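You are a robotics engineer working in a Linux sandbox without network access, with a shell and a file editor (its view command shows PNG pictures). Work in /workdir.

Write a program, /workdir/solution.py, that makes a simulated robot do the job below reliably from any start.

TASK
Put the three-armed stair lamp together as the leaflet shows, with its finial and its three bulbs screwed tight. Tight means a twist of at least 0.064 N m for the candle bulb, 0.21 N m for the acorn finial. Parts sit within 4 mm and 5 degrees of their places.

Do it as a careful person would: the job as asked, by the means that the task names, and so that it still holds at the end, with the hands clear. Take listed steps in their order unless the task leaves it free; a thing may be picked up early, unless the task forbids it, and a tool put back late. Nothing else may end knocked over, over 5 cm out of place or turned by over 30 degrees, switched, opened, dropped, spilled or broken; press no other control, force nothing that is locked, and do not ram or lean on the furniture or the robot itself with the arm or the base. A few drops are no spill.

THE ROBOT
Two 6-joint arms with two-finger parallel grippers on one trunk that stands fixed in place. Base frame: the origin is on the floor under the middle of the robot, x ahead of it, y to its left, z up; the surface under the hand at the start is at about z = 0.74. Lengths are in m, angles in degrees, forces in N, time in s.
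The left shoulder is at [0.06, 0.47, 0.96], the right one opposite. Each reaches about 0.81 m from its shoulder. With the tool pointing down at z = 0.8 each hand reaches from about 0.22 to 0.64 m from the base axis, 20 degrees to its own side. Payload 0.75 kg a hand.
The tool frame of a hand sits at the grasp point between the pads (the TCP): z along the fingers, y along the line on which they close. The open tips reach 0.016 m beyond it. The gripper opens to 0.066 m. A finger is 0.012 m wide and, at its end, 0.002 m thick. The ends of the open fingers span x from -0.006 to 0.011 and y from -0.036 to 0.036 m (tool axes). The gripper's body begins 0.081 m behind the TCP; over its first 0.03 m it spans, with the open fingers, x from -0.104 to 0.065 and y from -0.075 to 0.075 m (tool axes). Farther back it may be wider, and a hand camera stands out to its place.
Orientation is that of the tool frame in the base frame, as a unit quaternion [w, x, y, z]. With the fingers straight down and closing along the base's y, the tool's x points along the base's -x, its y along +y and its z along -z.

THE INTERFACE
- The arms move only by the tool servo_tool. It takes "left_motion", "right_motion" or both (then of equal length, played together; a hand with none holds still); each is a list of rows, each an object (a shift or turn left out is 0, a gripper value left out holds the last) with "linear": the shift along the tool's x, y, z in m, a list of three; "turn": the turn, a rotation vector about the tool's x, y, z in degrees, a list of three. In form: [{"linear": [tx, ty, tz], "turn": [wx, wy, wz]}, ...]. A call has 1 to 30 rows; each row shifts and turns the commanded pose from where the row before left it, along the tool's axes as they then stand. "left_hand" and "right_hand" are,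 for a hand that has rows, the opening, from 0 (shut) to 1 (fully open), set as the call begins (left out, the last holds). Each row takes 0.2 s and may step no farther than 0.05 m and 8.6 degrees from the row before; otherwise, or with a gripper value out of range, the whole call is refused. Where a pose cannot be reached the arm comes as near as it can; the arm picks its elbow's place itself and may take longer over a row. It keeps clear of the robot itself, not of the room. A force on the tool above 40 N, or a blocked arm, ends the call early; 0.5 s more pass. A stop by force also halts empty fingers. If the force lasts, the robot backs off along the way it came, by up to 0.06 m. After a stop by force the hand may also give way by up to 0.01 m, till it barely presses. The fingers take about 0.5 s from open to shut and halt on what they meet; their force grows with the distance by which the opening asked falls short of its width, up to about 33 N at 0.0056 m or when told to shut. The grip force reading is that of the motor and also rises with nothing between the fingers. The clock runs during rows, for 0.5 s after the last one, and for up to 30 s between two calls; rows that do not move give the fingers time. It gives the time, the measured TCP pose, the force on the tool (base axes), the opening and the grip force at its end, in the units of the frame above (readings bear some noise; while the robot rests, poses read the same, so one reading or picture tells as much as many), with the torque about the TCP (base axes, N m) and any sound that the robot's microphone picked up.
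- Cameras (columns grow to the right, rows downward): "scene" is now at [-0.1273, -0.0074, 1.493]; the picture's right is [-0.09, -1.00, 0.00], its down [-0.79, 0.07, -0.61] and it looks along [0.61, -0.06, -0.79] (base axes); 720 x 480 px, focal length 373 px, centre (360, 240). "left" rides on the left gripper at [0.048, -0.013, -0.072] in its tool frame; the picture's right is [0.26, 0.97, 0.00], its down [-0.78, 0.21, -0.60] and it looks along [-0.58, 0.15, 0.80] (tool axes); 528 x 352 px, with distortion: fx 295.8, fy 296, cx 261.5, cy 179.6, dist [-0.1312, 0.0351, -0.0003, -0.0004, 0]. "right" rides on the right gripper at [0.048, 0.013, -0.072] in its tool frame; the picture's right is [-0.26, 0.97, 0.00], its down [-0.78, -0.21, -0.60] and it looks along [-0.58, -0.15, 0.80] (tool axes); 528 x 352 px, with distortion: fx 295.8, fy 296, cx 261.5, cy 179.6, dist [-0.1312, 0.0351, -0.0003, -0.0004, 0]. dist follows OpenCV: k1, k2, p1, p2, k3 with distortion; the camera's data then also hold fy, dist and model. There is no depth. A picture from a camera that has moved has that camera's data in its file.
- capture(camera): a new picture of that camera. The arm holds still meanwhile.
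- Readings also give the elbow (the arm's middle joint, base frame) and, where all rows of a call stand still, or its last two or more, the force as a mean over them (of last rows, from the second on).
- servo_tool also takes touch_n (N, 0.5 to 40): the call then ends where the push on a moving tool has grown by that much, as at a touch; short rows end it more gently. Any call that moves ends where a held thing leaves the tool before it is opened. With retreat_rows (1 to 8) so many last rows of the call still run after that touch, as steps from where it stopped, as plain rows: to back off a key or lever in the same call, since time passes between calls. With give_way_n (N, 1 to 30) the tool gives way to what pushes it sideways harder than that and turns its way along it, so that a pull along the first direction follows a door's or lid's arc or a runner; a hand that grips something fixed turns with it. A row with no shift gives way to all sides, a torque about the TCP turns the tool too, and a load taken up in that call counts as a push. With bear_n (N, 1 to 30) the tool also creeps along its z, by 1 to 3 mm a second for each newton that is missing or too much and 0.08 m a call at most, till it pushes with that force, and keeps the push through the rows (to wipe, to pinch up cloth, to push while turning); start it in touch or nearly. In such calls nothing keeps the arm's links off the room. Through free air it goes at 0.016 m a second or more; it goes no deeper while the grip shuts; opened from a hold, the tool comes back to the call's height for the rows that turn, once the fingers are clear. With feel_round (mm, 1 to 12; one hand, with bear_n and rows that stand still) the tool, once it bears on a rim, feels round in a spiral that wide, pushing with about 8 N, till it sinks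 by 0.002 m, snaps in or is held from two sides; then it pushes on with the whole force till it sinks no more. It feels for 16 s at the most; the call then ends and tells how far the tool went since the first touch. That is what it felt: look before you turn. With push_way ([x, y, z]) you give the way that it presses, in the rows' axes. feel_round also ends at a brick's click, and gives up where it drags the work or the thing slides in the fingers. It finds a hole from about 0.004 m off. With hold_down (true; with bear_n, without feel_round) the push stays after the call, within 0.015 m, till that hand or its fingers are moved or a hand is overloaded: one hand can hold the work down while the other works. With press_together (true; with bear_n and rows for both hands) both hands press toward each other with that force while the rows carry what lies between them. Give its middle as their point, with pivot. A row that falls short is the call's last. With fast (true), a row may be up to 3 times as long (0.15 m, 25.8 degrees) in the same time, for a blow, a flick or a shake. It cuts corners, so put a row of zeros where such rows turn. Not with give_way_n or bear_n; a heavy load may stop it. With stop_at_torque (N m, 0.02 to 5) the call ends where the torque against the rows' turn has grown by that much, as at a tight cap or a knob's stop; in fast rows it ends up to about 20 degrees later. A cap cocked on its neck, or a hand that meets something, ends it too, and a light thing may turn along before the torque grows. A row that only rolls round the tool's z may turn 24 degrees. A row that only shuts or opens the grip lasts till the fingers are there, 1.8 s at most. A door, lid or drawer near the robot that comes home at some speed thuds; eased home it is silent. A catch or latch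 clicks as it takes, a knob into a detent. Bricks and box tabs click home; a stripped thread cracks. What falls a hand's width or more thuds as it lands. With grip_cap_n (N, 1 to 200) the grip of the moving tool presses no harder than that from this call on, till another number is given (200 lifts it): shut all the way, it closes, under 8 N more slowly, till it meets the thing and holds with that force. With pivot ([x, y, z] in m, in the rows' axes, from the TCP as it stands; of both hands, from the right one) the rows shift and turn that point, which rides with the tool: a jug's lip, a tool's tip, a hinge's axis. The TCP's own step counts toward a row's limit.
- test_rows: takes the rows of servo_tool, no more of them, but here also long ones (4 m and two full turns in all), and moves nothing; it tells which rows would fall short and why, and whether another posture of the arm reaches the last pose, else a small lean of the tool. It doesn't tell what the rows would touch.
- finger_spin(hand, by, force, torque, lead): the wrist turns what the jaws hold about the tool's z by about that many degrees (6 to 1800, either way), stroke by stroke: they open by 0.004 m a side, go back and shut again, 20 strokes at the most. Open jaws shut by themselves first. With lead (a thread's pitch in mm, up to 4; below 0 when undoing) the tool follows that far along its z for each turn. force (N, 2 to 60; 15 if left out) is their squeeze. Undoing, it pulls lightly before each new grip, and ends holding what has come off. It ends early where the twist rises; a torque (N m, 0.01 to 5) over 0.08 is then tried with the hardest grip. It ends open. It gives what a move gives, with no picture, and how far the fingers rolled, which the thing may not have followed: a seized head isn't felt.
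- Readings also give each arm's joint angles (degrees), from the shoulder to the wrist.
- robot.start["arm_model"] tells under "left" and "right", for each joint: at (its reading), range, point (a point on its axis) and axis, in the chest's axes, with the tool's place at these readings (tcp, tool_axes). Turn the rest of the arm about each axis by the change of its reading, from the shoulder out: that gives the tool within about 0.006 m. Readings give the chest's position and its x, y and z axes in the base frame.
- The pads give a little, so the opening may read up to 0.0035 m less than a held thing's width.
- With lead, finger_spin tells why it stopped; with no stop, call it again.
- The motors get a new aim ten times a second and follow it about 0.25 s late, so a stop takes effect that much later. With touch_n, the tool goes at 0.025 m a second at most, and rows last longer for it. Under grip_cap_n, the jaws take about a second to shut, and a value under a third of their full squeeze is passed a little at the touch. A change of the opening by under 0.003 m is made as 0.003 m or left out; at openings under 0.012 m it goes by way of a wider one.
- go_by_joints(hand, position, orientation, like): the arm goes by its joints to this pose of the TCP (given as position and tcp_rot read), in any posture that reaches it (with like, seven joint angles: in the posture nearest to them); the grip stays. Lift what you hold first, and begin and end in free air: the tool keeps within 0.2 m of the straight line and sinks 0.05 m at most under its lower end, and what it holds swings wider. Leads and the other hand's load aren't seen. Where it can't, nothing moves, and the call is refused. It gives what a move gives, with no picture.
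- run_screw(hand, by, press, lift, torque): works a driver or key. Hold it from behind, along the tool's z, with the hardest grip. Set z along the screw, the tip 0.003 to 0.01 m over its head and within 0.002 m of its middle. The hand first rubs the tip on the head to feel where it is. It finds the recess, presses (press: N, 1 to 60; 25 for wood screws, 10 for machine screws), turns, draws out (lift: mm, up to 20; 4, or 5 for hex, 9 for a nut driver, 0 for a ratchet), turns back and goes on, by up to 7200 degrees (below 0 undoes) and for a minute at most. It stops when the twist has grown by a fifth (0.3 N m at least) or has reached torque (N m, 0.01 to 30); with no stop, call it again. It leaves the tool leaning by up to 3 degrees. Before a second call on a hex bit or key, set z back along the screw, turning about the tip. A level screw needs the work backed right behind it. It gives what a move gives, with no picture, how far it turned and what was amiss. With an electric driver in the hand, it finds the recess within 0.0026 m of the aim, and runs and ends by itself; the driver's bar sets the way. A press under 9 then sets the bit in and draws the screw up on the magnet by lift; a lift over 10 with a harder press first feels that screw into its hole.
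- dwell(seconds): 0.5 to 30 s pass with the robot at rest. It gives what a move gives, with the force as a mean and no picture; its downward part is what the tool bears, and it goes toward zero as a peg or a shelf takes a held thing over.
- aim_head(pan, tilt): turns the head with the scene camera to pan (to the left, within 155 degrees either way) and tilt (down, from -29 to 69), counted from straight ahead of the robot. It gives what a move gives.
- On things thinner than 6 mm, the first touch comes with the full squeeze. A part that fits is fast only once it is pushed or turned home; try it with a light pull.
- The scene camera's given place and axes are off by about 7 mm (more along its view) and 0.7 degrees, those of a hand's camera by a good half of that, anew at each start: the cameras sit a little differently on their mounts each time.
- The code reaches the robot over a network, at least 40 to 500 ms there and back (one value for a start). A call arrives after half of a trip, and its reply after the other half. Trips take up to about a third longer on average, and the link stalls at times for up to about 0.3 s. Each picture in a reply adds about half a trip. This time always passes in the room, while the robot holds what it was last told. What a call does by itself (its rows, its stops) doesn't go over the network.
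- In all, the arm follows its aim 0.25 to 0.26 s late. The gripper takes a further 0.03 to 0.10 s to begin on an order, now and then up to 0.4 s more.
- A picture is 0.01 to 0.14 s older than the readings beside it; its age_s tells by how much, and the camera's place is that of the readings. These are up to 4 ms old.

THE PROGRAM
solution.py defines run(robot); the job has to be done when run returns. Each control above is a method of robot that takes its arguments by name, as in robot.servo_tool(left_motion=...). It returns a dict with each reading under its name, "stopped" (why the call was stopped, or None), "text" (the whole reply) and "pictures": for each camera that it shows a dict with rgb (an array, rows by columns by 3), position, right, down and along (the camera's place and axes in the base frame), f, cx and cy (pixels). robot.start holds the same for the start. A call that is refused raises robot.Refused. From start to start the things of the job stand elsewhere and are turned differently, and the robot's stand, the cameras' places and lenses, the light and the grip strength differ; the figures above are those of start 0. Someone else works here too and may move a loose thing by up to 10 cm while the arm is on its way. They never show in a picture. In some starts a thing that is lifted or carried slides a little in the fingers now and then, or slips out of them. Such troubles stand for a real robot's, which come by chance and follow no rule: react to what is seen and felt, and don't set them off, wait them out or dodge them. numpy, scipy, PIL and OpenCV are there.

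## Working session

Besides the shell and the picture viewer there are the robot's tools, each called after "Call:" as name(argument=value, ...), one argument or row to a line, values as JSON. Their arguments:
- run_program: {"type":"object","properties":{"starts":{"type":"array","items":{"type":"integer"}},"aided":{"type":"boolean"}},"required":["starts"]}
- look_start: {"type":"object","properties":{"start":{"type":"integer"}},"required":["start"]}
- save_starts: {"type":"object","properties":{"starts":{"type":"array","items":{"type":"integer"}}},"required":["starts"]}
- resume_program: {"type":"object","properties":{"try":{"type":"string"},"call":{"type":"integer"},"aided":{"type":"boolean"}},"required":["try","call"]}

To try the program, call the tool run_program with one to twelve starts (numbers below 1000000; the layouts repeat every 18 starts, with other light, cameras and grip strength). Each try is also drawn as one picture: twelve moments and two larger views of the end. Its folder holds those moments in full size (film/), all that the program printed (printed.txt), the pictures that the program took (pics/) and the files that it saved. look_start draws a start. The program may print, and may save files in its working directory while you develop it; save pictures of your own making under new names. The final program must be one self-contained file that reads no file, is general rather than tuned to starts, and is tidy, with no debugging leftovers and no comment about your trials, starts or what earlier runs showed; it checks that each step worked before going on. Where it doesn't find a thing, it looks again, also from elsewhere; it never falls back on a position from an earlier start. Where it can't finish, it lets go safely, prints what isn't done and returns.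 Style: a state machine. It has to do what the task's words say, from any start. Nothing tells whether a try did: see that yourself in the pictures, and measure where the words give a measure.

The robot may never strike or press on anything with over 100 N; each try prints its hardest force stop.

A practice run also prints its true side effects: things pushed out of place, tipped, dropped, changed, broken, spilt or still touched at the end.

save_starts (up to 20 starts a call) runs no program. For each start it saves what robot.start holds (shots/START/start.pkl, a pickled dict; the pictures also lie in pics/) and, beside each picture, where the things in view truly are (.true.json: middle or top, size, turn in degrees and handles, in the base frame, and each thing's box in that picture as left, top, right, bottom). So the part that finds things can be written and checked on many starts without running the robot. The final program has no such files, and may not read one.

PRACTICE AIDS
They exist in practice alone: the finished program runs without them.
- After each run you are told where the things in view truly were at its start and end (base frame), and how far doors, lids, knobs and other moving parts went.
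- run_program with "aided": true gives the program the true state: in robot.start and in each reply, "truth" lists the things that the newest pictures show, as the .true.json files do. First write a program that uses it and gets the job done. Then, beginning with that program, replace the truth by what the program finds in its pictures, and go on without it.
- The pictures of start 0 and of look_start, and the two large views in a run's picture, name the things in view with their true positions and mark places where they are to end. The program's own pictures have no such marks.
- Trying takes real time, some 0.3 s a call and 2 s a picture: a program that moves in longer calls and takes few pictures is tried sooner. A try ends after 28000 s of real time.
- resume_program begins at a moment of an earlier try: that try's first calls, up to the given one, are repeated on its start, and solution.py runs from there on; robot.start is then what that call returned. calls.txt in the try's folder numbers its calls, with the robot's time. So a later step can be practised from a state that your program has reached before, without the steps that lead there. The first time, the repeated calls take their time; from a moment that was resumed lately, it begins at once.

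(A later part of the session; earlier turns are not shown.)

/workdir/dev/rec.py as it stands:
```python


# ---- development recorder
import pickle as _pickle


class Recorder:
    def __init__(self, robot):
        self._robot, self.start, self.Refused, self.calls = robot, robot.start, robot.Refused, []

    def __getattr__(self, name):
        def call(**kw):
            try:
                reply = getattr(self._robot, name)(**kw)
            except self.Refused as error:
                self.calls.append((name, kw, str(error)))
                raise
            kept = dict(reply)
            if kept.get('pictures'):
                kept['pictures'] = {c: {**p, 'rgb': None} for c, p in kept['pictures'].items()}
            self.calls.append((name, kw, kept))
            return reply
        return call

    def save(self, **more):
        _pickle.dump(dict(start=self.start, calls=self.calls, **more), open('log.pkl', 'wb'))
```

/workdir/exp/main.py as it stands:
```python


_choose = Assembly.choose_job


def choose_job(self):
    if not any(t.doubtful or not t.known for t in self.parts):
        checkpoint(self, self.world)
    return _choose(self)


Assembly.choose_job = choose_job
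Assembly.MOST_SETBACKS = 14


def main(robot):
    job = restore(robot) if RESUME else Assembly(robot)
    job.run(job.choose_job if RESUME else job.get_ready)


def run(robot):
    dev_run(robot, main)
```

Call:
run_program(
  starts=[90,91,92,93,94,95,96,97,98,100,101,102],
  aided=true,
)

```text
start 90: the program ran to its end; ended at 1749 s after 1067 calls; force stops 0; side effects: none; picture: runs/027_start90/film.png
truly, at the start (base frame, m): lamp foot middle [0.487, 0.046, 0.834], turned 165.0 degrees; lamp arm middle [0.449, 0.46, 0.771], turned -177.0 degrees; fluted shade middle [0.613, -0.27, 0.78], turned 29.0 degrees; lamp arm middle [0.494, 0.286, 0.785], turned 1.0 degrees; fluted shade middle [0.708, -0.379, 0.78], turned -138.0 degrees; lamp arm middle [0.606, 0.316, 0.771], turned 85.0 degrees; fluted shade middle [0.451, -0.441, 0.78], turned 42.0 degrees; hub cover middle [0.334, 0.236, 0.754], turned -26.0 degrees; turned column middle [0.288, 0.383, 0.77], turned -8.0 degrees; candle bulb middle [0.349, 0.032, 0.753], turned -142.0 degrees; candle bulb middle [0.326, -0.117, 0.753], turned -102.0 degrees; candle bulb middle [0.331, -0.273, 0.753], turned -106.0 degrees; acorn finial middle [0.316, -0.209, 0.754], turned -31.0 degrees; bulb holder middle [0.44, -0.25, 0.75], turned -90.0 degrees; arm holder middle [0.489, 0.286, 0.757], turned -89.0 degrees; leaflet middle [0.704, 0.03, 0.873], turned -90.0 degrees
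truly, at the end (base frame, m): lamp foot middle [0.339, 0.081, 0.834], turned 161.0 degrees; lamp arm middle [0.313, 0.012, 0.824], turned -111.0 degrees; fluted shade middle [0.269, 0.165, 0.865], turned -10.0 degrees; lamp arm middle [0.411, 0.095, 0.824], turned 12.0 degrees; fluted shade middle [0.3, -0.021, 0.865], turned -10.0 degrees; lamp arm middle [0.292, 0.138, 0.824], turned 129.0 degrees; fluted shade middle [0.445, 0.103, 0.865], turned -14.0 degrees; hub cover middle [0.339, 0.081, 0.842], turned 78.0 degrees; turned column middle [0.339, 0.081, 0.886], turned -28.0 degrees; candle bulb middle [0.3, -0.021, 0.879], turned -40.0 degrees; candle bulb middle [0.445, 0.103, 0.879], turned -73.0 degrees; candle bulb middle [0.269, 0.165, 0.879], turned -176.0 degrees; acorn finial middle [0.339, 0.081, 0.935], turned 131.0 degrees; arm holder middle [0.489, 0.286, 0.757], turned -89.0 degrees; bulb holder middle [0.44, -0.25, 0.75], turned -90.0 degrees
Setback: the left hand was stopped: stopped in row 9 (left hand): the held thing left the tool; the commanded pose is now the measured one.
Setback: the cover is not where it was.
Setback: the shade does not find its way in.
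Setback: no free way for the right hand.
Setback: no free way for the right hand.
The lamp is together.

start 91: the program ran to its end; ended at 1825 s after 1123 calls; force stops 0; side effects: none; picture: runs/027_start91/film.png
truly, at the start (base frame, m): lamp foot middle [0.422, 0.01, 0.834], turned -83.0 degrees; lamp arm middle [0.49, 0.486, 0.771], turned -86.0 degrees; fluted shade middle [0.323, -0.254, 0.78], turned 109.0 degrees; lamp arm middle [0.608, 0.325, 0.771], turned -104.0 degrees; fluted shade middle [0.424, -0.478, 0.78], turned -167.0 degrees; lamp arm middle [0.342, 0.342, 0.771], turned -9.0 degrees; fluted shade middle [0.646, -0.287, 0.78], turned 163.0 degrees; hub cover middle [0.331, 0.211, 0.754], turned 173.0 degrees; turned column middle [0.385, 0.465, 0.77], turned 95.0 degrees; candle bulb middle [0.341, -0.346, 0.753], turned -113.0 degrees; candle bulb middle [0.506, -0.178, 0.753], turned -121.0 degrees; candle bulb middle [0.324, -0.134, 0.753], turned -10.0 degrees; acorn finial middle [0.544, 0.053, 0.754], turned 158.0 degrees; arm holder middle [0.462, 0.297, 0.757], turned -89.0 degrees; leaflet middle [0.704, 0.03, 0.873], turned -90.0 degrees; bulb holder middle [0.44, -0.25, 0.75], turned -90.0 degrees
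truly, at the end (base frame, m): lamp foot middle [0.326, 0.027, 0.834], turned -88.0 degrees; lamp arm middle [0.4, 0.029, 0.824], turned 1.0 degrees; fluted shade middle [0.269, 0.121, 0.865], turned -24.0 degrees; lamp arm middle [0.287, 0.09, 0.824], turned 121.0 degrees; fluted shade middle [0.435, 0.03, 0.865], turned 44.0 degrees; lamp arm middle [0.291, -0.038, 0.824], turned -119.0 degrees; fluted shade middle [0.274, -0.068, 0.865], turned 28.0 degrees; hub cover middle [0.326, 0.028, 0.842], turned 163.0 degrees; turned column middle [0.326, 0.027, 0.886], turned 22.0 degrees; candle bulb middle [0.269, 0.12, 0.879], turned -133.0 degrees; candle bulb middle [0.274, -0.068, 0.879], turned -26.0 degrees; candle bulb middle [0.435, 0.029, 0.879], turned -97.0 degrees; acorn finial middle [0.326, 0.027, 0.935], turned 117.0 degrees; arm holder middle [0.462, 0.297, 0.757], turned -89.0 degrees; bulb holder middle [0.44, -0.25, 0.75], turned -90.0 degrees
Setback: the arm does not show in the fingers as it should.
Setback: the arm is not where it was.
Setback: the shade does not find its way in.
The lamp is together.

start 92: the program ran to its end; ended at 1753 s after 997 calls; force stops 0; side effects: none; picture: runs/027_start92/film.png
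truly, at the start (base frame, m): lamp foot middle [0.5, 0.068, 0.834], turned -180.0 degrees; lamp arm middle [0.497, 0.438, 0.771], turned -147.0 degrees; fluted shade middle [0.324, -0.114, 0.78], turned -110.0 degrees; lamp arm middle [0.506, 0.298, 0.779], turned -13.0 degrees; fluted shade middle [0.515, -0.206, 0.78], turned -102.0 degrees; lamp arm middle [0.321, 0.212, 0.771], turned -109.0 degrees; fluted shade middle [0.582, -0.114, 0.78], turned 35.0 degrees; hub cover middle [0.335, 0.408, 0.754], turned -26.0 degrees; turned column middle [0.356, 0.512, 0.77], turned 24.0 degrees; candle bulb middle [0.365, -0.026, 0.753], turned -73.0 degrees; candle bulb middle [0.303, -0.237, 0.753], turned -59.0 degrees; candle bulb middle [0.305, 0.078, 0.753], turned 163.0 degrees; acorn finial middle [0.577, -0.307, 0.754], turned 26.0 degrees; bulb holder middle [0.44, -0.15, 0.75], turned -90.0 degrees; arm holder middle [0.486, 0.285, 0.757], turned -84.0 degrees; leaflet middle [0.686, 0.158, 0.873], turned -89.0 degrees
truly, at the end (base frame, m): lamp foot middle [0.38, 0.084, 0.834], turned -173.0 degrees; lamp arm middle [0.312, 0.113, 0.823], turned 157.0 degrees; fluted shade middle [0.324, -0.114, 0.78], turned -110.0 degrees; lamp arm middle [0.439, 0.129, 0.823], turned 37.0 degrees; fluted shade middle [0.515, -0.206, 0.78], turned -102.0 degrees; lamp arm middle [0.389, 0.011, 0.823], turned -83.0 degrees; fluted shade middle [0.582, -0.114, 0.78], turned 35.0 degrees; hub cover middle [0.381, 0.084, 0.842], turned 47.0 degrees; turned column middle [0.38, 0.084, 0.886], turned -28.0 degrees; candle bulb middle [0.373, -0.335, 0.753], turned -68.0 degrees; candle bulb middle [0.293, -0.244, 0.753], turned -142.0 degrees; candle bulb middle [0.479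, -0.319, 0.753], turned 113.0 degrees; acorn finial middle [0.326, -0.218, 0.754], turned -119.0 degrees; arm holder middle [0.486, 0.283, 0.757], turned -84.0 degrees; bulb holder middle [0.44, -0.15, 0.75], turned -90.0 degrees
Setback: the left hand was stopped: stopped in row 5 (left hand): the held thing left the tool; the commanded pose is now the measured one.
Setback: the arm is not where it was.
Setback: the arm does not sit in its place.
Setback: the arm does not find its way in.
Setback: the arm does not find its way in.
Setback: the arm cannot be set down as it is held.
Setback: the arm cannot be set down as it is held.
Setback: the arm does not find its way in.
Setback: the arm does not find its way in.
Setback: the arm cannot be set down as it is held.
Setback: the arm cannot be set down as it is held.
Setback: the cover is not where it was.
Setback: the cover does not sit in its place.
Setback: the right arm did not get where it was sent: stopped (right hand): the held thing left the tool; the commanded pose is now the measured one.
Not done: shade, shade, shade, bulb, bulb, bulb, finial.

start 93: the program ran to its end; ended at 1571 s after 989 calls; force stops 0; side effects: none; picture: runs/027_start93/film.png
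truly, at the start (base frame, m): lamp foot middle [0.478, -0.056, 0.834], turned -175.0 degrees; lamp arm middle [0.534, 0.471, 0.771], turned 132.0 degrees; fluted shade middle [0.587, -0.435, 0.78], turned -66.0 degrees; lamp arm middle [0.5, 0.308, 0.785], turned -3.0 degrees; fluted shade middle [0.323, -0.21, 0.78], turned -28.0 degrees; lamp arm middle [0.495, 0.228, 0.785], turned -3.0 degrees; fluted shade middle [0.474, -0.44, 0.78], turned -93.0 degrees; hub cover middle [0.388, 0.108, 0.754], turned 29.0 degrees; turned column middle [0.355, 0.347, 0.77], turned -175.0 degrees; candle bulb middle [0.33, -0.085, 0.753], turned 153.0 degrees; candle bulb middle [0.61, -0.324, 0.753], turned -8.0 degrees; candle bulb middle [0.327, -0.362, 0.753], turned 149.0 degrees; acorn finial middle [0.618, -0.235, 0.754], turned -15.0 degrees; bulb holder middle [0.44, -0.25, 0.75], turned -90.0 degrees; arm holder middle [0.494, 0.308, 0.757], turned -93.0 degrees
truly, at the end (base frame, m): lamp foot middle [0.333, 0.088, 0.834], turned -179.0 degrees; lamp arm middle [0.269, 0.124, 0.824], turned 150.0 degrees; fluted shade middle [0.336, -0.02, 0.865], turned 174.0 degrees; lamp arm middle [0.334, 0.014, 0.824], turned -89.0 degrees; fluted shade middle [0.426, 0.146, 0.865], turned -103.0 degrees; lamp arm middle [0.395, 0.127, 0.824], turned 32.0 degrees; fluted shade middle [0.238, 0.142, 0.865], turned -179.0 degrees; hub cover middle [0.333, 0.088, 0.842], turned 23.0 degrees; turned column middle [0.332, 0.089, 0.886], turned 142.0 degrees; candle bulb middle [0.335, -0.021, 0.879], turned -35.0 degrees; candle bulb middle [0.238, 0.142, 0.879], turned -162.0 degrees; candle bulb middle [0.425, 0.146, 0.879], turned -114.0 degrees; acorn finial middle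 [0.333, 0.088, 0.935], turned -17.0 degrees; arm holder middle [0.494, 0.308, 0.757], turned -93.0 degrees; bulb holder middle [0.44, -0.25, 0.75], turned -90.0 degrees
Setback: the bulb does not sit in its place.
The lamp is together.

start 94: the program ran to its end; ended at 1774 s after 1010 calls; force stops 0; side effects: none; picture: runs/027_start94/film.png
truly, at the start (base frame, m): lamp foot middle [0.502, 0.116, 0.834], turned -96.0 degrees; lamp arm middle [0.532, 0.587, 0.771], turned -83.0 degrees; fluted shade middle [0.532, -0.027, 0.78], turned 49.0 degrees; lamp arm middle [0.523, 0.428, 0.779], turned -98.0 degrees; fluted shade middle [0.329, -0.226, 0.78], turned -43.0 degrees; lamp arm middle [0.39, 0.543, 0.771], turned 48.0 degrees; fluted shade middle [0.604, -0.134, 0.78], turned 178.0 degrees; hub cover middle [0.327, 0.306, 0.754], turned -3.0 degrees; turned column middle [0.43, 0.259, 0.77], turned -61.0 degrees; candle bulb middle [0.369, -0.011, 0.753], turned -69.0 degrees; candle bulb middle [0.361, -0.097, 0.753], turned -87.0 degrees; candle bulb middle [0.456, -0.317, 0.753], turned 140.0 degrees; acorn finial middle [0.531, -0.173, 0.754], turned 4.0 degrees; bulb holder middle [0.44, -0.15, 0.75], turned -90.0 degrees; arm holder middle [0.47, 0.416, 0.757], turned -94.0 degrees; leaflet middle [0.704, 0.13, 0.873], turned -90.0 degrees
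truly, at the end (base frame, m): lamp foot middle [0.377, 0.118, 0.834], turned -94.0 degrees; lamp arm middle [0.346, 0.185, 0.824], turned 115.0 degrees; fluted shade middle [0.317, 0.029, 0.865], turned 149.0 degrees; lamp arm middle [0.336, 0.057, 0.824], turned -124.0 degrees; fluted shade middle [0.486, 0.111, 0.865], turned 134.0 degrees; lamp arm middle [0.451, 0.114, 0.824], turned -3.0 degrees; fluted shade middle [0.33, 0.218, 0.865], turned -66.0 degrees; hub cover middle [0.378, 0.119, 0.842], turned -8.0 degrees; turned column middle [0.378, 0.118, 0.886], turned -106.0 degrees; candle bulb middle [0.317, 0.028, 0.879], turned 2.0 degrees; candle bulb middle [0.331, 0.217, 0.879], turned 49.0 degrees; candle bulb middle [0.486, 0.112, 0.879], turned -100.0 degrees; acorn finial middle [0.377, 0.118, 0.935], turned -141.0 degrees; arm holder middle [0.47, 0.416, 0.757], turned -94.0 degrees; bulb holder middle [0.439, -0.15, 0.75], turned -90.0 degrees
Setback: the left hand was stopped: stopped in row 4 (left hand): the held thing left the tool; the commanded pose is now the measured one.
The lamp is together.

start 95: the program ran to its end; ended at 1736 s after 957 calls; force stops 0; side effects: none; picture: runs/027_start95/film.png
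truly, at the start (base frame, m): lamp foot middle [0.506, 0.113, 0.834], turned 178.0 degrees; lamp arm middle [0.343, 0.5, 0.771], turned -71.0 degrees; fluted shade middle [0.553, -0.227, 0.78], turned 77.0 degrees; lamp arm middle [0.493, 0.5, 0.771], turned 180.0 degrees; fluted shade middle [0.335, -0.338, 0.78], turned -90.0 degrees; lamp arm middle [0.359, 0.277, 0.771], turned 90.0 degrees; fluted shade middle [0.665, -0.246, 0.78], turned -138.0 degrees; hub cover middle [0.321, 0.147, 0.754], turned 170.0 degrees; turned column middle [0.389, 0.369, 0.77], turned 85.0 degrees; candle bulb middle [0.348, -0.245, 0.753], turned 157.0 degrees; candle bulb middle [0.409, -0.022, 0.753], turned 159.0 degrees; candle bulb middle [0.554, -0.358, 0.753], turned 33.0 degrees; acorn finial middle [0.318, -0.099, 0.754], turned 56.0 degrees; bulb holder middle [0.44, -0.2, 0.75], turned -90.0 degrees; arm holder middle [0.489, 0.35, 0.757], turned -90.0 degrees; leaflet middle [0.701, 0.109, 0.873], turned -90.0 degrees
truly, at the end (base frame, m): lamp foot middle [0.33, 0.141, 0.834], turned -176.0 degrees; lamp arm middle [0.391, 0.182, 0.825], turned 34.0 degrees; fluted shade middle [0.233, 0.19, 0.865], turned -160.0 degrees; lamp arm middle [0.264, 0.174, 0.824], turned 153.0 degrees; fluted shade middle [0.42, 0.202, 0.866], turned 97.0 degrees; lamp arm middle [0.336, 0.067, 0.824], turned -85.0 degrees; fluted shade middle [0.339, 0.032, 0.865], turned -147.0 degrees; hub cover middle [0.33, 0.14, 0.842], turned 55.0 degrees; turned column middle [0.33, 0.14, 0.886], turned 60.0 degrees; candle bulb middle [0.42, 0.202, 0.879], turned 44.0 degrees; candle bulb middle [0.339, 0.032, 0.879], turned -81.0 degrees; candle bulb middle [0.233, 0.19, 0.879],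 turned -83.0 degrees; acorn finial middle [0.33, 0.141, 0.935], turned 115.0 degrees; arm holder middle [0.489, 0.35, 0.757], turned -90.0 degrees; bulb holder middle [0.44, -0.2, 0.75], turned -90.0 degrees
Setback: no free way for the left hand.
Setback: the right arm did not get where it was sent: stopped (right hand): the held thing left the tool; the commanded pose is now the measured one.
The lamp is together.

start 96: the program ran to its end; ended at 1844 s after 1014 calls; force stops 0; side effects: none; picture: runs/027_start96/film.png
truly, at the start (base frame, m): lamp foot middle [0.492, -0.005, 0.834], turned -99.0 degrees; lamp arm middle [0.416, 0.457, 0.759], turned -101.0 degrees; fluted shade middle [0.58, -0.196, 0.78], turned 145.0 degrees; lamp arm middle [0.585, 0.418, 0.771], turned 168.0 degrees; fluted shade middle [0.339, -0.21, 0.78], turned -61.0 degrees; lamp arm middle [0.514, 0.215, 0.785], turned 2.0 degrees; fluted shade middle [0.478, -0.452, 0.78], turned -169.0 degrees; hub cover middle [0.365, 0.249, 0.754], turned -149.0 degrees; turned column middle [0.307, 0.388, 0.77], turned 160.0 degrees; candle bulb middle [0.323, -0.365, 0.753], turned 103.0 degrees; candle bulb middle [0.534, -0.321, 0.753], turned -10.0 degrees; candle bulb middle [0.334, -0.037, 0.753], turned -89.0 degrees; acorn finial middle [0.331, 0.1, 0.754], turned 144.0 degrees; arm holder middle [0.506, 0.295, 0.757], turned -88.0 degrees; bulb holder middle [0.44, -0.25, 0.75], turned -90.0 degrees; leaflet middle [0.693, 0.131, 0.873], turned -89.0 degrees
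truly, at the end (base frame, m): lamp foot middle [0.324, 0.101, 0.834], turned -106.0 degrees; lamp arm middle [0.395, 0.081, 0.824], turned -16.0 degrees; fluted shade middle [0.247, 0.024, 0.865], turned 172.0 degrees; lamp arm middle [0.307, 0.173, 0.824], turned 103.0 degrees; fluted shade middle [0.429, 0.072, 0.865], turned 150.0 degrees; lamp arm middle [0.272, 0.049, 0.824], turned -135.0 degrees; fluted shade middle [0.299, 0.208, 0.865], turned 113.0 degrees; hub cover middle [0.324, 0.102, 0.842], turned -116.0 degrees; turned column middle [0.324, 0.102, 0.886], turned 109.0 degrees; candle bulb middle [0.429, 0.072, 0.879], turned -128.0 degrees; candle bulb middle [0.247, 0.024, 0.879], turned -29.0 degrees; candle bulb middle [0.299, 0.207, 0.879], turned 20.0 degrees; acorn finial middle [0.324, 0.101, 0.935], turned 146.0 degrees; bulb holder middle [0.44, -0.25, 0.75], turned -90.0 degrees; arm holder middle [0.506, 0.295, 0.757], turned -88.0 degrees
The lamp is together.

start 97: the program ran to its end; ended at 1769 s after 980 calls; force stops 0; side effects: none; picture: runs/027_start97/film.png
truly, at the start (base frame, m): lamp foot middle [0.515, 0.154, 0.834], turned -9.0 degrees; lamp arm middle [0.63, 0.538, 0.771], turned -162.0 degrees; fluted shade middle [0.572, -0.051, 0.78], turned -132.0 degrees; lamp arm middle [0.412, 0.298, 0.771], turned 23.0 degrees; fluted shade middle [0.556, -0.307, 0.78], turned -179.0 degrees; lamp arm middle [0.473, 0.57, 0.771], turned -31.0 degrees; fluted shade middle [0.404, -0.154, 0.78], turned 168.0 degrees; hub cover middle [0.377, 0.146, 0.754], turned 89.0 degrees; turned column middle [0.401, 0.421, 0.77], turned -34.0 degrees; candle bulb middle [0.412, -0.071, 0.753], turned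 -103.0 degrees; candle bulb middle [0.433, 0.015, 0.753], turned -66.0 degrees; candle bulb middle [0.356, 0.025, 0.753], turned 70.0 degrees; acorn finial middle [0.494, 0.02, 0.754], turned -180.0 degrees; bulb holder middle [0.49, -0.15, 0.75], turned -90.0 degrees; arm holder middle [0.538, 0.396, 0.757], turned -91.0 degrees; leaflet middle [0.737, 0.207, 0.873], turned -87.0 degrees
truly, at the end (base frame, m): lamp foot middle [0.387, 0.216, 0.834], turned -14.0 degrees; lamp arm middle [0.404, 0.288, 0.824], turned 76.0 degrees; fluted shade middle [0.282, 0.186, 0.865], turned -71.0 degrees; lamp arm middle [0.44, 0.165, 0.824], turned -44.0 degrees; fluted shade middle [0.467, 0.141, 0.865], turned 120.0 degrees; lamp arm middle [0.316, 0.196, 0.824], turned -164.0 degrees; fluted shade middle [0.413, 0.322, 0.865], turned 79.0 degrees; hub cover middle [0.387, 0.216, 0.842], turned -78.0 degrees; turned column middle [0.387, 0.216, 0.886], turned -67.0 degrees; candle bulb middle [0.413, 0.322, 0.879], turned 24.0 degrees; candle bulb middle [0.466, 0.141, 0.879], turned 88.0 degrees; candle bulb middle [0.282, 0.186, 0.879], turned -71.0 degrees; acorn finial middle [0.387, 0.216, 0.935], turned -28.0 degrees; arm holder middle [0.538, 0.396, 0.757], turned -91.0 degrees
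Setback: the cover is not where it was.
Setback: the left hand was stopped: stopped in row 6 (left hand): the held thing left the tool; the commanded pose is now the measured one.
Setback: the left arm did not get where it was sent: stopped (left hand): the held thing left the tool; the commanded pose is now the measured one.
The lamp is together.

start 98: the program ran to its end; ended at 1604 s after 1007 calls; force stops 0; side effects: none; picture: runs/027_start98/film.png
truly, at the start (base frame, m): lamp foot middle [0.435, 0.135, 0.834], turned 19.0 degrees; lamp arm middle [0.537, 0.522, 0.763], turned -33.0 degrees; fluted shade middle [0.301, -0.3, 0.78], turned 53.0 degrees; lamp arm middle [0.457, 0.431, 0.785], turned -6.0 degrees; fluted shade middle [0.43, -0.363, 0.78], turned -46.0 degrees; lamp arm middle [0.449, 0.352, 0.785], turned -6.0 degrees; fluted shade middle [0.585, -0.209, 0.78], turned -167.0 degrees; hub cover middle [0.286, 0.31, 0.754], turned -52.0 degrees; turned column middle [0.306, 0.501, 0.77], turned 174.0 degrees; candle bulb middle [0.478, -0.206, 0.753], turned 137.0 degrees; candle bulb middle [0.411, -0.28, 0.753], turned -77.0 degrees; candle bulb middle [0.27, 0.052, 0.753], turned 135.0 degrees; acorn finial middle [0.308, -0.166, 0.754], turned 39.0 degrees; bulb holder middle [0.39, -0.15, 0.75], turned -90.0 degrees; leaflet middle [0.654, 0.13, 0.873], turned -90.0 degrees; arm holder middle [0.451, 0.432, 0.757], turned -96.0 degrees
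truly, at the end (base frame, m): lamp foot middle [0.324, 0.108, 0.834], turned 18.0 degrees; lamp arm middle [0.301, 0.178, 0.824], turned 108.0 degrees; fluted shade middle [0.43, 0.086, 0.865], turned -107.0 degrees; lamp arm middle [0.396, 0.093, 0.824], turned -12.0 degrees; fluted shade middle [0.29, 0.211, 0.865], turned -55.0 degrees; lamp arm middle [0.275, 0.052, 0.824], turned -131.0 degrees; fluted shade middle [0.252, 0.025, 0.865], turned -132.0 degrees; hub cover middle [0.323, 0.109, 0.842], turned -79.0 degrees; turned column middle [0.323, 0.108, 0.886], turned 116.0 degrees; candle bulb middle [0.29, 0.212, 0.879], turned -173.0 degrees; candle bulb middle [0.431, 0.086, 0.879], turned -79.0 degrees; candle bulb middle [0.252, 0.025, 0.879], turned -158.0 degrees; acorn finial middle [0.324, 0.108, 0.935], turned 150.0 degrees; arm holder middle [0.451, 0.432, 0.757], turned -96.0 degrees; bulb holder middle [0.39, -0.15, 0.75], turned -90.0 degrees
Setback: servo_tool was refused: row 1 steps farther than a row can; nothing moved.
Setback: the shade is not where it was.
The lamp is together.

start 100: the program ran to its end; ended at 1626 s after 1017 calls; force stops 0; side effects: none; picture: runs/027_start100/film.png
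truly, at the start (base frame, m): lamp foot middle [0.51, 0.002, 0.834], turned 15.0 degrees; lamp arm middle [0.613, 0.447, 0.771], turned 81.0 degrees; fluted shade middle [0.64, -0.414, 0.78], turned 10.0 degrees; lamp arm middle [0.548, 0.281, 0.779], turned -3.0 degrees; fluted shade middle [0.598, -0.155, 0.78], turned 125.0 degrees; lamp arm middle [0.379, 0.46, 0.771], turned -2.0 degrees; fluted shade middle [0.715, -0.272, 0.78], turned -140.0 degrees; hub cover middle [0.397, 0.161, 0.754], turned 4.0 degrees; turned column middle [0.594, 0.137, 0.77], turned 32.0 degrees; candle bulb middle [0.481, -0.384, 0.753], turned -81.0 degrees; candle bulb middle [0.599, -0.316, 0.753], turned 67.0 degrees; candle bulb middle [0.412, -0.248, 0.753], turned -130.0 degrees; acorn finial middle [0.386, 0.032, 0.754], turned -123.0 degrees; bulb holder middle [0.49, -0.25, 0.75], turned -90.0 degrees; arm holder middle [0.511, 0.338, 0.757], turned -90.0 degrees
truly, at the end (base frame, m): lamp foot middle [0.381, 0.157, 0.834], turned 33.0 degrees; lamp arm middle [0.348, 0.091, 0.824], turned -116.0 degrees; fluted shade middle [0.322, 0.25, 0.865], turned -64.0 degrees; lamp arm middle [0.342, 0.22, 0.824], turned 122.0 degrees; fluted shade middle [0.334, 0.06, 0.865], turned 173.0 degrees; lamp arm middle [0.455, 0.162, 0.824], turned 3.0 degrees; fluted shade middle [0.491, 0.164, 0.865], turned -65.0 degrees; hub cover middle [0.381, 0.157, 0.842], turned -5.0 degrees; turned column middle [0.381, 0.157, 0.886], turned -109.0 degrees; candle bulb middle [0.49, 0.164, 0.879], turned -133.0 degrees; candle bulb middle [0.323, 0.25, 0.879], turned -106.0 degrees; candle bulb middle [0.333, 0.059, 0.879], turned 175.0 degrees; acorn finial middle [0.381, 0.157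, 0.935], turned 135.0 degrees; arm holder middle [0.511, 0.338, 0.757], turned -90.0 degrees; bulb holder middle [0.49, -0.25, 0.75], turned -90.0 degrees
Setback: the left hand was stopped: stopped in row 8 (left hand): the held thing left the tool; the commanded pose is now the measured one.
Setback: the left hand was stopped: stopped in row 7 (left hand): the held thing left the tool; the commanded pose is now the measured one.
The lamp is together.

start 101: the program ran to its end; ended at 1892 s after 1072 calls; force stops 0; side effects: none; picture: runs/027_start101/film.png
truly, at the start (base frame, m): lamp foot middle [0.413, 0.089, 0.834], turned 88.0 degrees; lamp arm middle [0.495, 0.467, 0.763], turned -72.0 degrees; fluted shade middle [0.358, -0.08, 0.78], turned 3.0 degrees; lamp arm middle [0.507, 0.318, 0.785], turned -1.0 degrees; fluted shade middle [0.554, -0.215, 0.78], turned 153.0 degrees; lamp arm middle [0.505, 0.238, 0.785], turned -1.0 degrees; fluted shade middle [0.348, -0.42, 0.78], turned 53.0 degrees; hub cover middle [0.353, 0.274, 0.754], turned -93.0 degrees; turned column middle [0.294, 0.093, 0.77], turned -70.0 degrees; candle bulb middle [0.484, -0.02, 0.753], turned -102.0 degrees; candle bulb middle [0.457, -0.069, 0.753], turned 138.0 degrees; candle bulb middle [0.735, -0.26, 0.753], turned 132.0 degrees; acorn finial middle [0.355, -0.202, 0.754], turned 28.0 degrees; bulb holder middle [0.44, -0.25, 0.75], turned -90.0 degrees; arm holder middle [0.501, 0.318, 0.757], turned -91.0 degrees; leaflet middle [0.688, 0.058, 0.873], turned -90.0 degrees
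truly, at the end (base frame, m): lamp foot middle [0.328, 0.081, 0.834], turned 81.0 degrees; lamp arm middle [0.353, 0.012, 0.824], turned -70.0 degrees; fluted shade middle [0.396, 0.165, 0.865], turned 70.0 degrees; lamp arm middle [0.374, 0.138, 0.824], turned 50.0 degrees; fluted shade middle [0.22, 0.097, 0.865], turned -109.0 degrees; lamp arm middle [0.255, 0.092, 0.824], turned 172.0 degrees; fluted shade middle [0.364, -0.022, 0.865], turned -150.0 degrees; hub cover middle [0.327, 0.081, 0.842], turned -152.0 degrees; turned column middle [0.327, 0.081, 0.886], turned -46.0 degrees; candle bulb middle [0.22, 0.097, 0.879], turned -41.0 degrees; candle bulb middle [0.397, 0.165, 0.879], turned -11.0 degrees; candle bulb middle [0.365, -0.022, 0.879], turned -9.0 degrees; acorn finial middle [0.328, 0.081, 0.935], turned -119.0 degrees; arm holder middle [0.501, 0.318, 0.757], turned -91.0 degrees; bulb holder middle [0.44, -0.25, 0.75], turned -90.0 degrees
Setback: the column does not show in the fingers as it should.
The lamp is together.

start 102: the program ran to its end; ended at 1808 s after 990 calls; force stops 0; side effects: none; picture: runs/027_start102/film.png
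truly, at the start (base frame, m): lamp foot middle [0.413, 0.08, 0.834], turned 115.0 degrees; lamp arm middle [0.428, 0.544, 0.771], turned -140.0 degrees; fluted shade middle [0.259, -0.119, 0.78], turned -97.0 degrees; lamp arm middle [0.437, 0.368, 0.785], turned -6.0 degrees; fluted shade middle [0.583, -0.216, 0.78], turned -152.0 degrees; lamp arm middle [0.538, 0.481, 0.771], turned -85.0 degrees; fluted shade middle [0.288, -0.267, 0.78], turned 153.0 degrees; hub cover middle [0.286, 0.348, 0.754], turned -104.0 degrees; turned column middle [0.278, 0.246, 0.77], turned 36.0 degrees; candle bulb middle [0.51, -0.362, 0.753], turned -180.0 degrees; candle bulb middle [0.264, -0.004, 0.753], turned 108.0 degrees; candle bulb middle [0.487, -0.231, 0.753], turned 167.0 degrees; acorn finial middle [0.352, -0.362, 0.754], turned -91.0 degrees; bulb holder middle [0.39, -0.2, 0.75], turned -90.0 degrees; leaflet middle [0.641, 0.078, 0.873], turned -92.0 degrees; arm holder middle [0.431, 0.369, 0.757], turned -96.0 degrees
truly, at the end (base frame, m): lamp foot middle [0.32, 0.087, 0.834], turned 113.0 degrees; lamp arm middle [0.38, 0.044, 0.824], turned -36.0 degrees; fluted shade middle [0.335, 0.194, 0.865], turned -28.0 degrees; lamp arm middle [0.252, 0.059, 0.824], turned -158.0 degrees; fluted shade middle [0.219, 0.047, 0.865], turned -101.0 degrees; lamp arm middle [0.33, 0.16, 0.824], turned 82.0 degrees; fluted shade middle [0.408, 0.023, 0.865], turned -34.0 degrees; hub cover middle [0.32, 0.087, 0.842], turned -110.0 degrees; turned column middle [0.32, 0.087, 0.886], turned 15.0 degrees; candle bulb middle [0.334, 0.195, 0.879], turned 64.0 degrees; candle bulb middle [0.219, 0.046, 0.879], turned -36.0 degrees; candle bulb middle [0.409, 0.023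, 0.879], turned -54.0 degrees; acorn finial middle [0.32, 0.087, 0.935], turned -112.0 degrees; arm holder middle [0.431, 0.369, 0.757], turned -96.0 degrees; bulb holder middle [0.389, -0.201, 0.75], turned -91.0 degrees
The lamp is together.
```

```bash
cd /workdir; python3 dev/brief.py 027_start92 | cut -c1-420; python3 dev/brief.py 027_start9{0,1,3,5,7,8} 027_start101 | grep '!!\|==' | cut -c1-330
```

```text
== 027_start92 997 [survey 22]
81 site [340. 90.] cost 17.51 False ['arm', 'bulb', 'bulb']
81 bulb 11 r p82 y0 c0.57 ->None(349,-361) c0.43 relT  lean 86/86
111 site [340. 90.] cost 12.03 False ['arm', 'bulb']
111 bulb 13 r p98 y0 c0.91 ->None(443,-320) c0.76 relT  lean 85/86
142 site [340. 90.] cost 9.53 False ['arm']
142 arm 7 l p-30 y90 c0.31 ->None(447,592) c0.43 relT  lean 56/57
172 site [340. 90.] cost 7.03 False []
172 foot 3 l p30 y300 c0.34 !!190 the left hand was stopped: stopped in row 5 (left hand): the h
196 site [372.71 88.82] cost 9.02 True []
196 arm 9 l p25 y180 c2.36 !!201 the arm is not where it was
209 site [372.45 88.84] cost 5.97 True []
209 arm 9 l p20 y180 c0.56 ->foot(276,139) c2.97 relF [-0.5 2.79 13.38] lean 1/2
248 arm 9 l p25 y180 c1.1 push [3.88 -3.91 1.75]
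264 arm 8 l p-30 y0 c3.47 ->foot(465,146) c4.13 relT [1.23 0.98 -3.02] lean 1/2
294 arm 8 l p20 y180 c0.71 push [0.87 -3.02 1.2 ]
310 arm 7 l p20 y180 c4.45 ->foot(377,-20) c4.61 relT [1.76 0.12 12.93] lean 3/2 !!345 the arm does not sit in its place
346 arm 7 l p-38 y285 c1.35 ->None(528,547) c0.57 relT  lean 56/57
380 arm 7 l p25 y180 c4.68 ->foot(377,-20) c6.0 !!444 the arm does not find its way in ->foot(377,-19) c7.39 !!500 the arm does not find its way in !!502 the arm cannot be set down as it is held !!504 the arm cannot be set down as it is held ->None(495,485) c2.86 relF  lean 0/57
528 arm 7 l p-52 y255 c0.37 ->None(490,477) c2.1 relT  lean 56/57
554 arm 7 l p20 y180 c5.49 ->foot(377,-18) c6.71 !!625 the arm does not find its way in ->foot(384,-21) c7.13 !!682 the arm does not find its way in !!684 the arm cannot be set down as it is held !!686 the arm cannot be set down as it is held ->None(495,485) c2.5 relF  lean 0/57
713 arm 7 l p20 y180 c12.82 ->foot(388,-22) c7.96 relF [-0.13 0.21 13.6 ] lean 2/2
788 arm 7 r p25 y180 c1.64 push [1.41 3.93 2.01]
803 cover 10 l p0 y345 c0.0 !!810 the cover is not where it was
818 cover 10 l p-22 y30 c0.24 ->foot(378,85) c0.51 relT [-0.77 2.44 5.83] lean 3/0 !!858 the cover does not sit in its place
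859 cover 10 l p22 y240 c0.3 ->foot(379,85) c0.53 relT [0.03 0.22 1.4 ] lean 0/0
900 column 14 l p0 y15 c0.0 ->foot(379,85) c0.0 relT [0.54 -0.71 1.75] lean 1/0
947 finial 15 r p82 y0 c0.73 ->None(332,-187) c0.64 relT  lean 89/90
979 finial 15 r p52 y0 c1.01 ->foot(379,85) c1.25 !!992 the right arm did not get where it was sent: stopped (right ha
== 027_start90 1067
113 foot 3 l p30 y315 c0.35 !!130 the left hand was stopped: stopped in row 9 (left hand): the h
329 cover 10 l p0 y345 c0.16 !!336 the cover is not where it was
822 shade 6 r p-45 y345 c0.69 ->arm(271,163) c1.01 !!908 the shade does not find its way in ->arm(270,162) c1.39 !!910 no free way for the right hand ->None(450,-445) c0.93 !!912 no free way for the right hand ->None(450,-445) c1.11 relT  lean 0/0
== 027_start91 1123
255 arm 7 l p-52 y270 c0.16 ->None(572,344) c0.04 !!269 the arm does not show in the fingers as it should ->None(572,344) c0.08 relT  lean 56/?
286 arm 7 l p20 y180 c5.68 !!290 the arm is not where it was
998 shade 6 r p-30 y0 c0.3 ->arm(429,29) c0.8 !!1080 the shade does not find its way in ->arm(428,28) c1.31 relT [-0.24 -0.02 -0.94] lean 1/0
== 027_start93 989
612 bulb 12 r p52 y0 c0.84 ->arm(340,-20) c6.27 relT [-2.31 -4.55 12.05] lean 2/0 !!647 the bulb does not sit in its place
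== 027_start95 957
195 arm 8 l p20 y180 c0.98 ->foot(229,184) c2.33 !!205 no free way for the left hand ->foot(229,184) c3.09 relT [-2.14 0.35 15.83] lean 3/2
777 shade 4 r p-45 y45 c0.67 ->arm(228,188) c0.95 !!792 the right arm did not get where it was sent: stopped (right ha
== 027_start97 980
57 cover 10 r p38 y45 c0.63 !!63 the cover is not where it was
71 cover 10 l p0 y315 c0.02 !!79 the left hand was stopped: stopped in row 6 (left hand): the h
801 shade 5 l p-45 y105 c1.2 ->arm(394,327) c0.73 !!813 the left arm did not get where it was sent: stopped (left hand
== 027_start98 1007
297 cover 10 l p-15 y30 c0.14 ->foot(319,109) c0.3 !!322 servo_tool was refused: row 1 steps farther than a row can; no ->foot(319,109) c0.6 relT [-0.05 0.69 1.41] lean 0/0
919 shade 5 r p30 y270 c0.32 !!925 the shade is not where it was
== 027_start101 1072
419 column 14 r p30 y45 c0.42 !!436 the column does not show in the fingers as it should ->foot(330,79) c1.17 relT [0.19 0.71 1.54] lean 0/0
```

```bash
cd /workdir && wc -l src/* && cat build.sh
```

```text
   163 src/a_math.py
    64 src/b_arm.py
   237 src/c_solid.py
   177 src/d_parts.py
   305 src/e_view.py
   170 src/f_belief.py
   275 src/g_hand.py
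   335 src/h_world.py
   128 src/i_find.py
   321 src/j_plan.py
   545 src/k_carry.py
   300 src/l_job.py
  3020 total
#!/bin/bash
# build.sh [main.py]: development build; without argument the final program (dev-only lines dropped)
cd /workdir
if [ -n "$1" ]; then cat src/*.py dev/rec.py dev/aid.py "$@" > solution.py; else cat src/*.py | grep -vE '^\s*(say|note_fit|self\.say)\(' > solution.py; fi
python3 -m py_compile solution.py && rm -rf __pycache__
```

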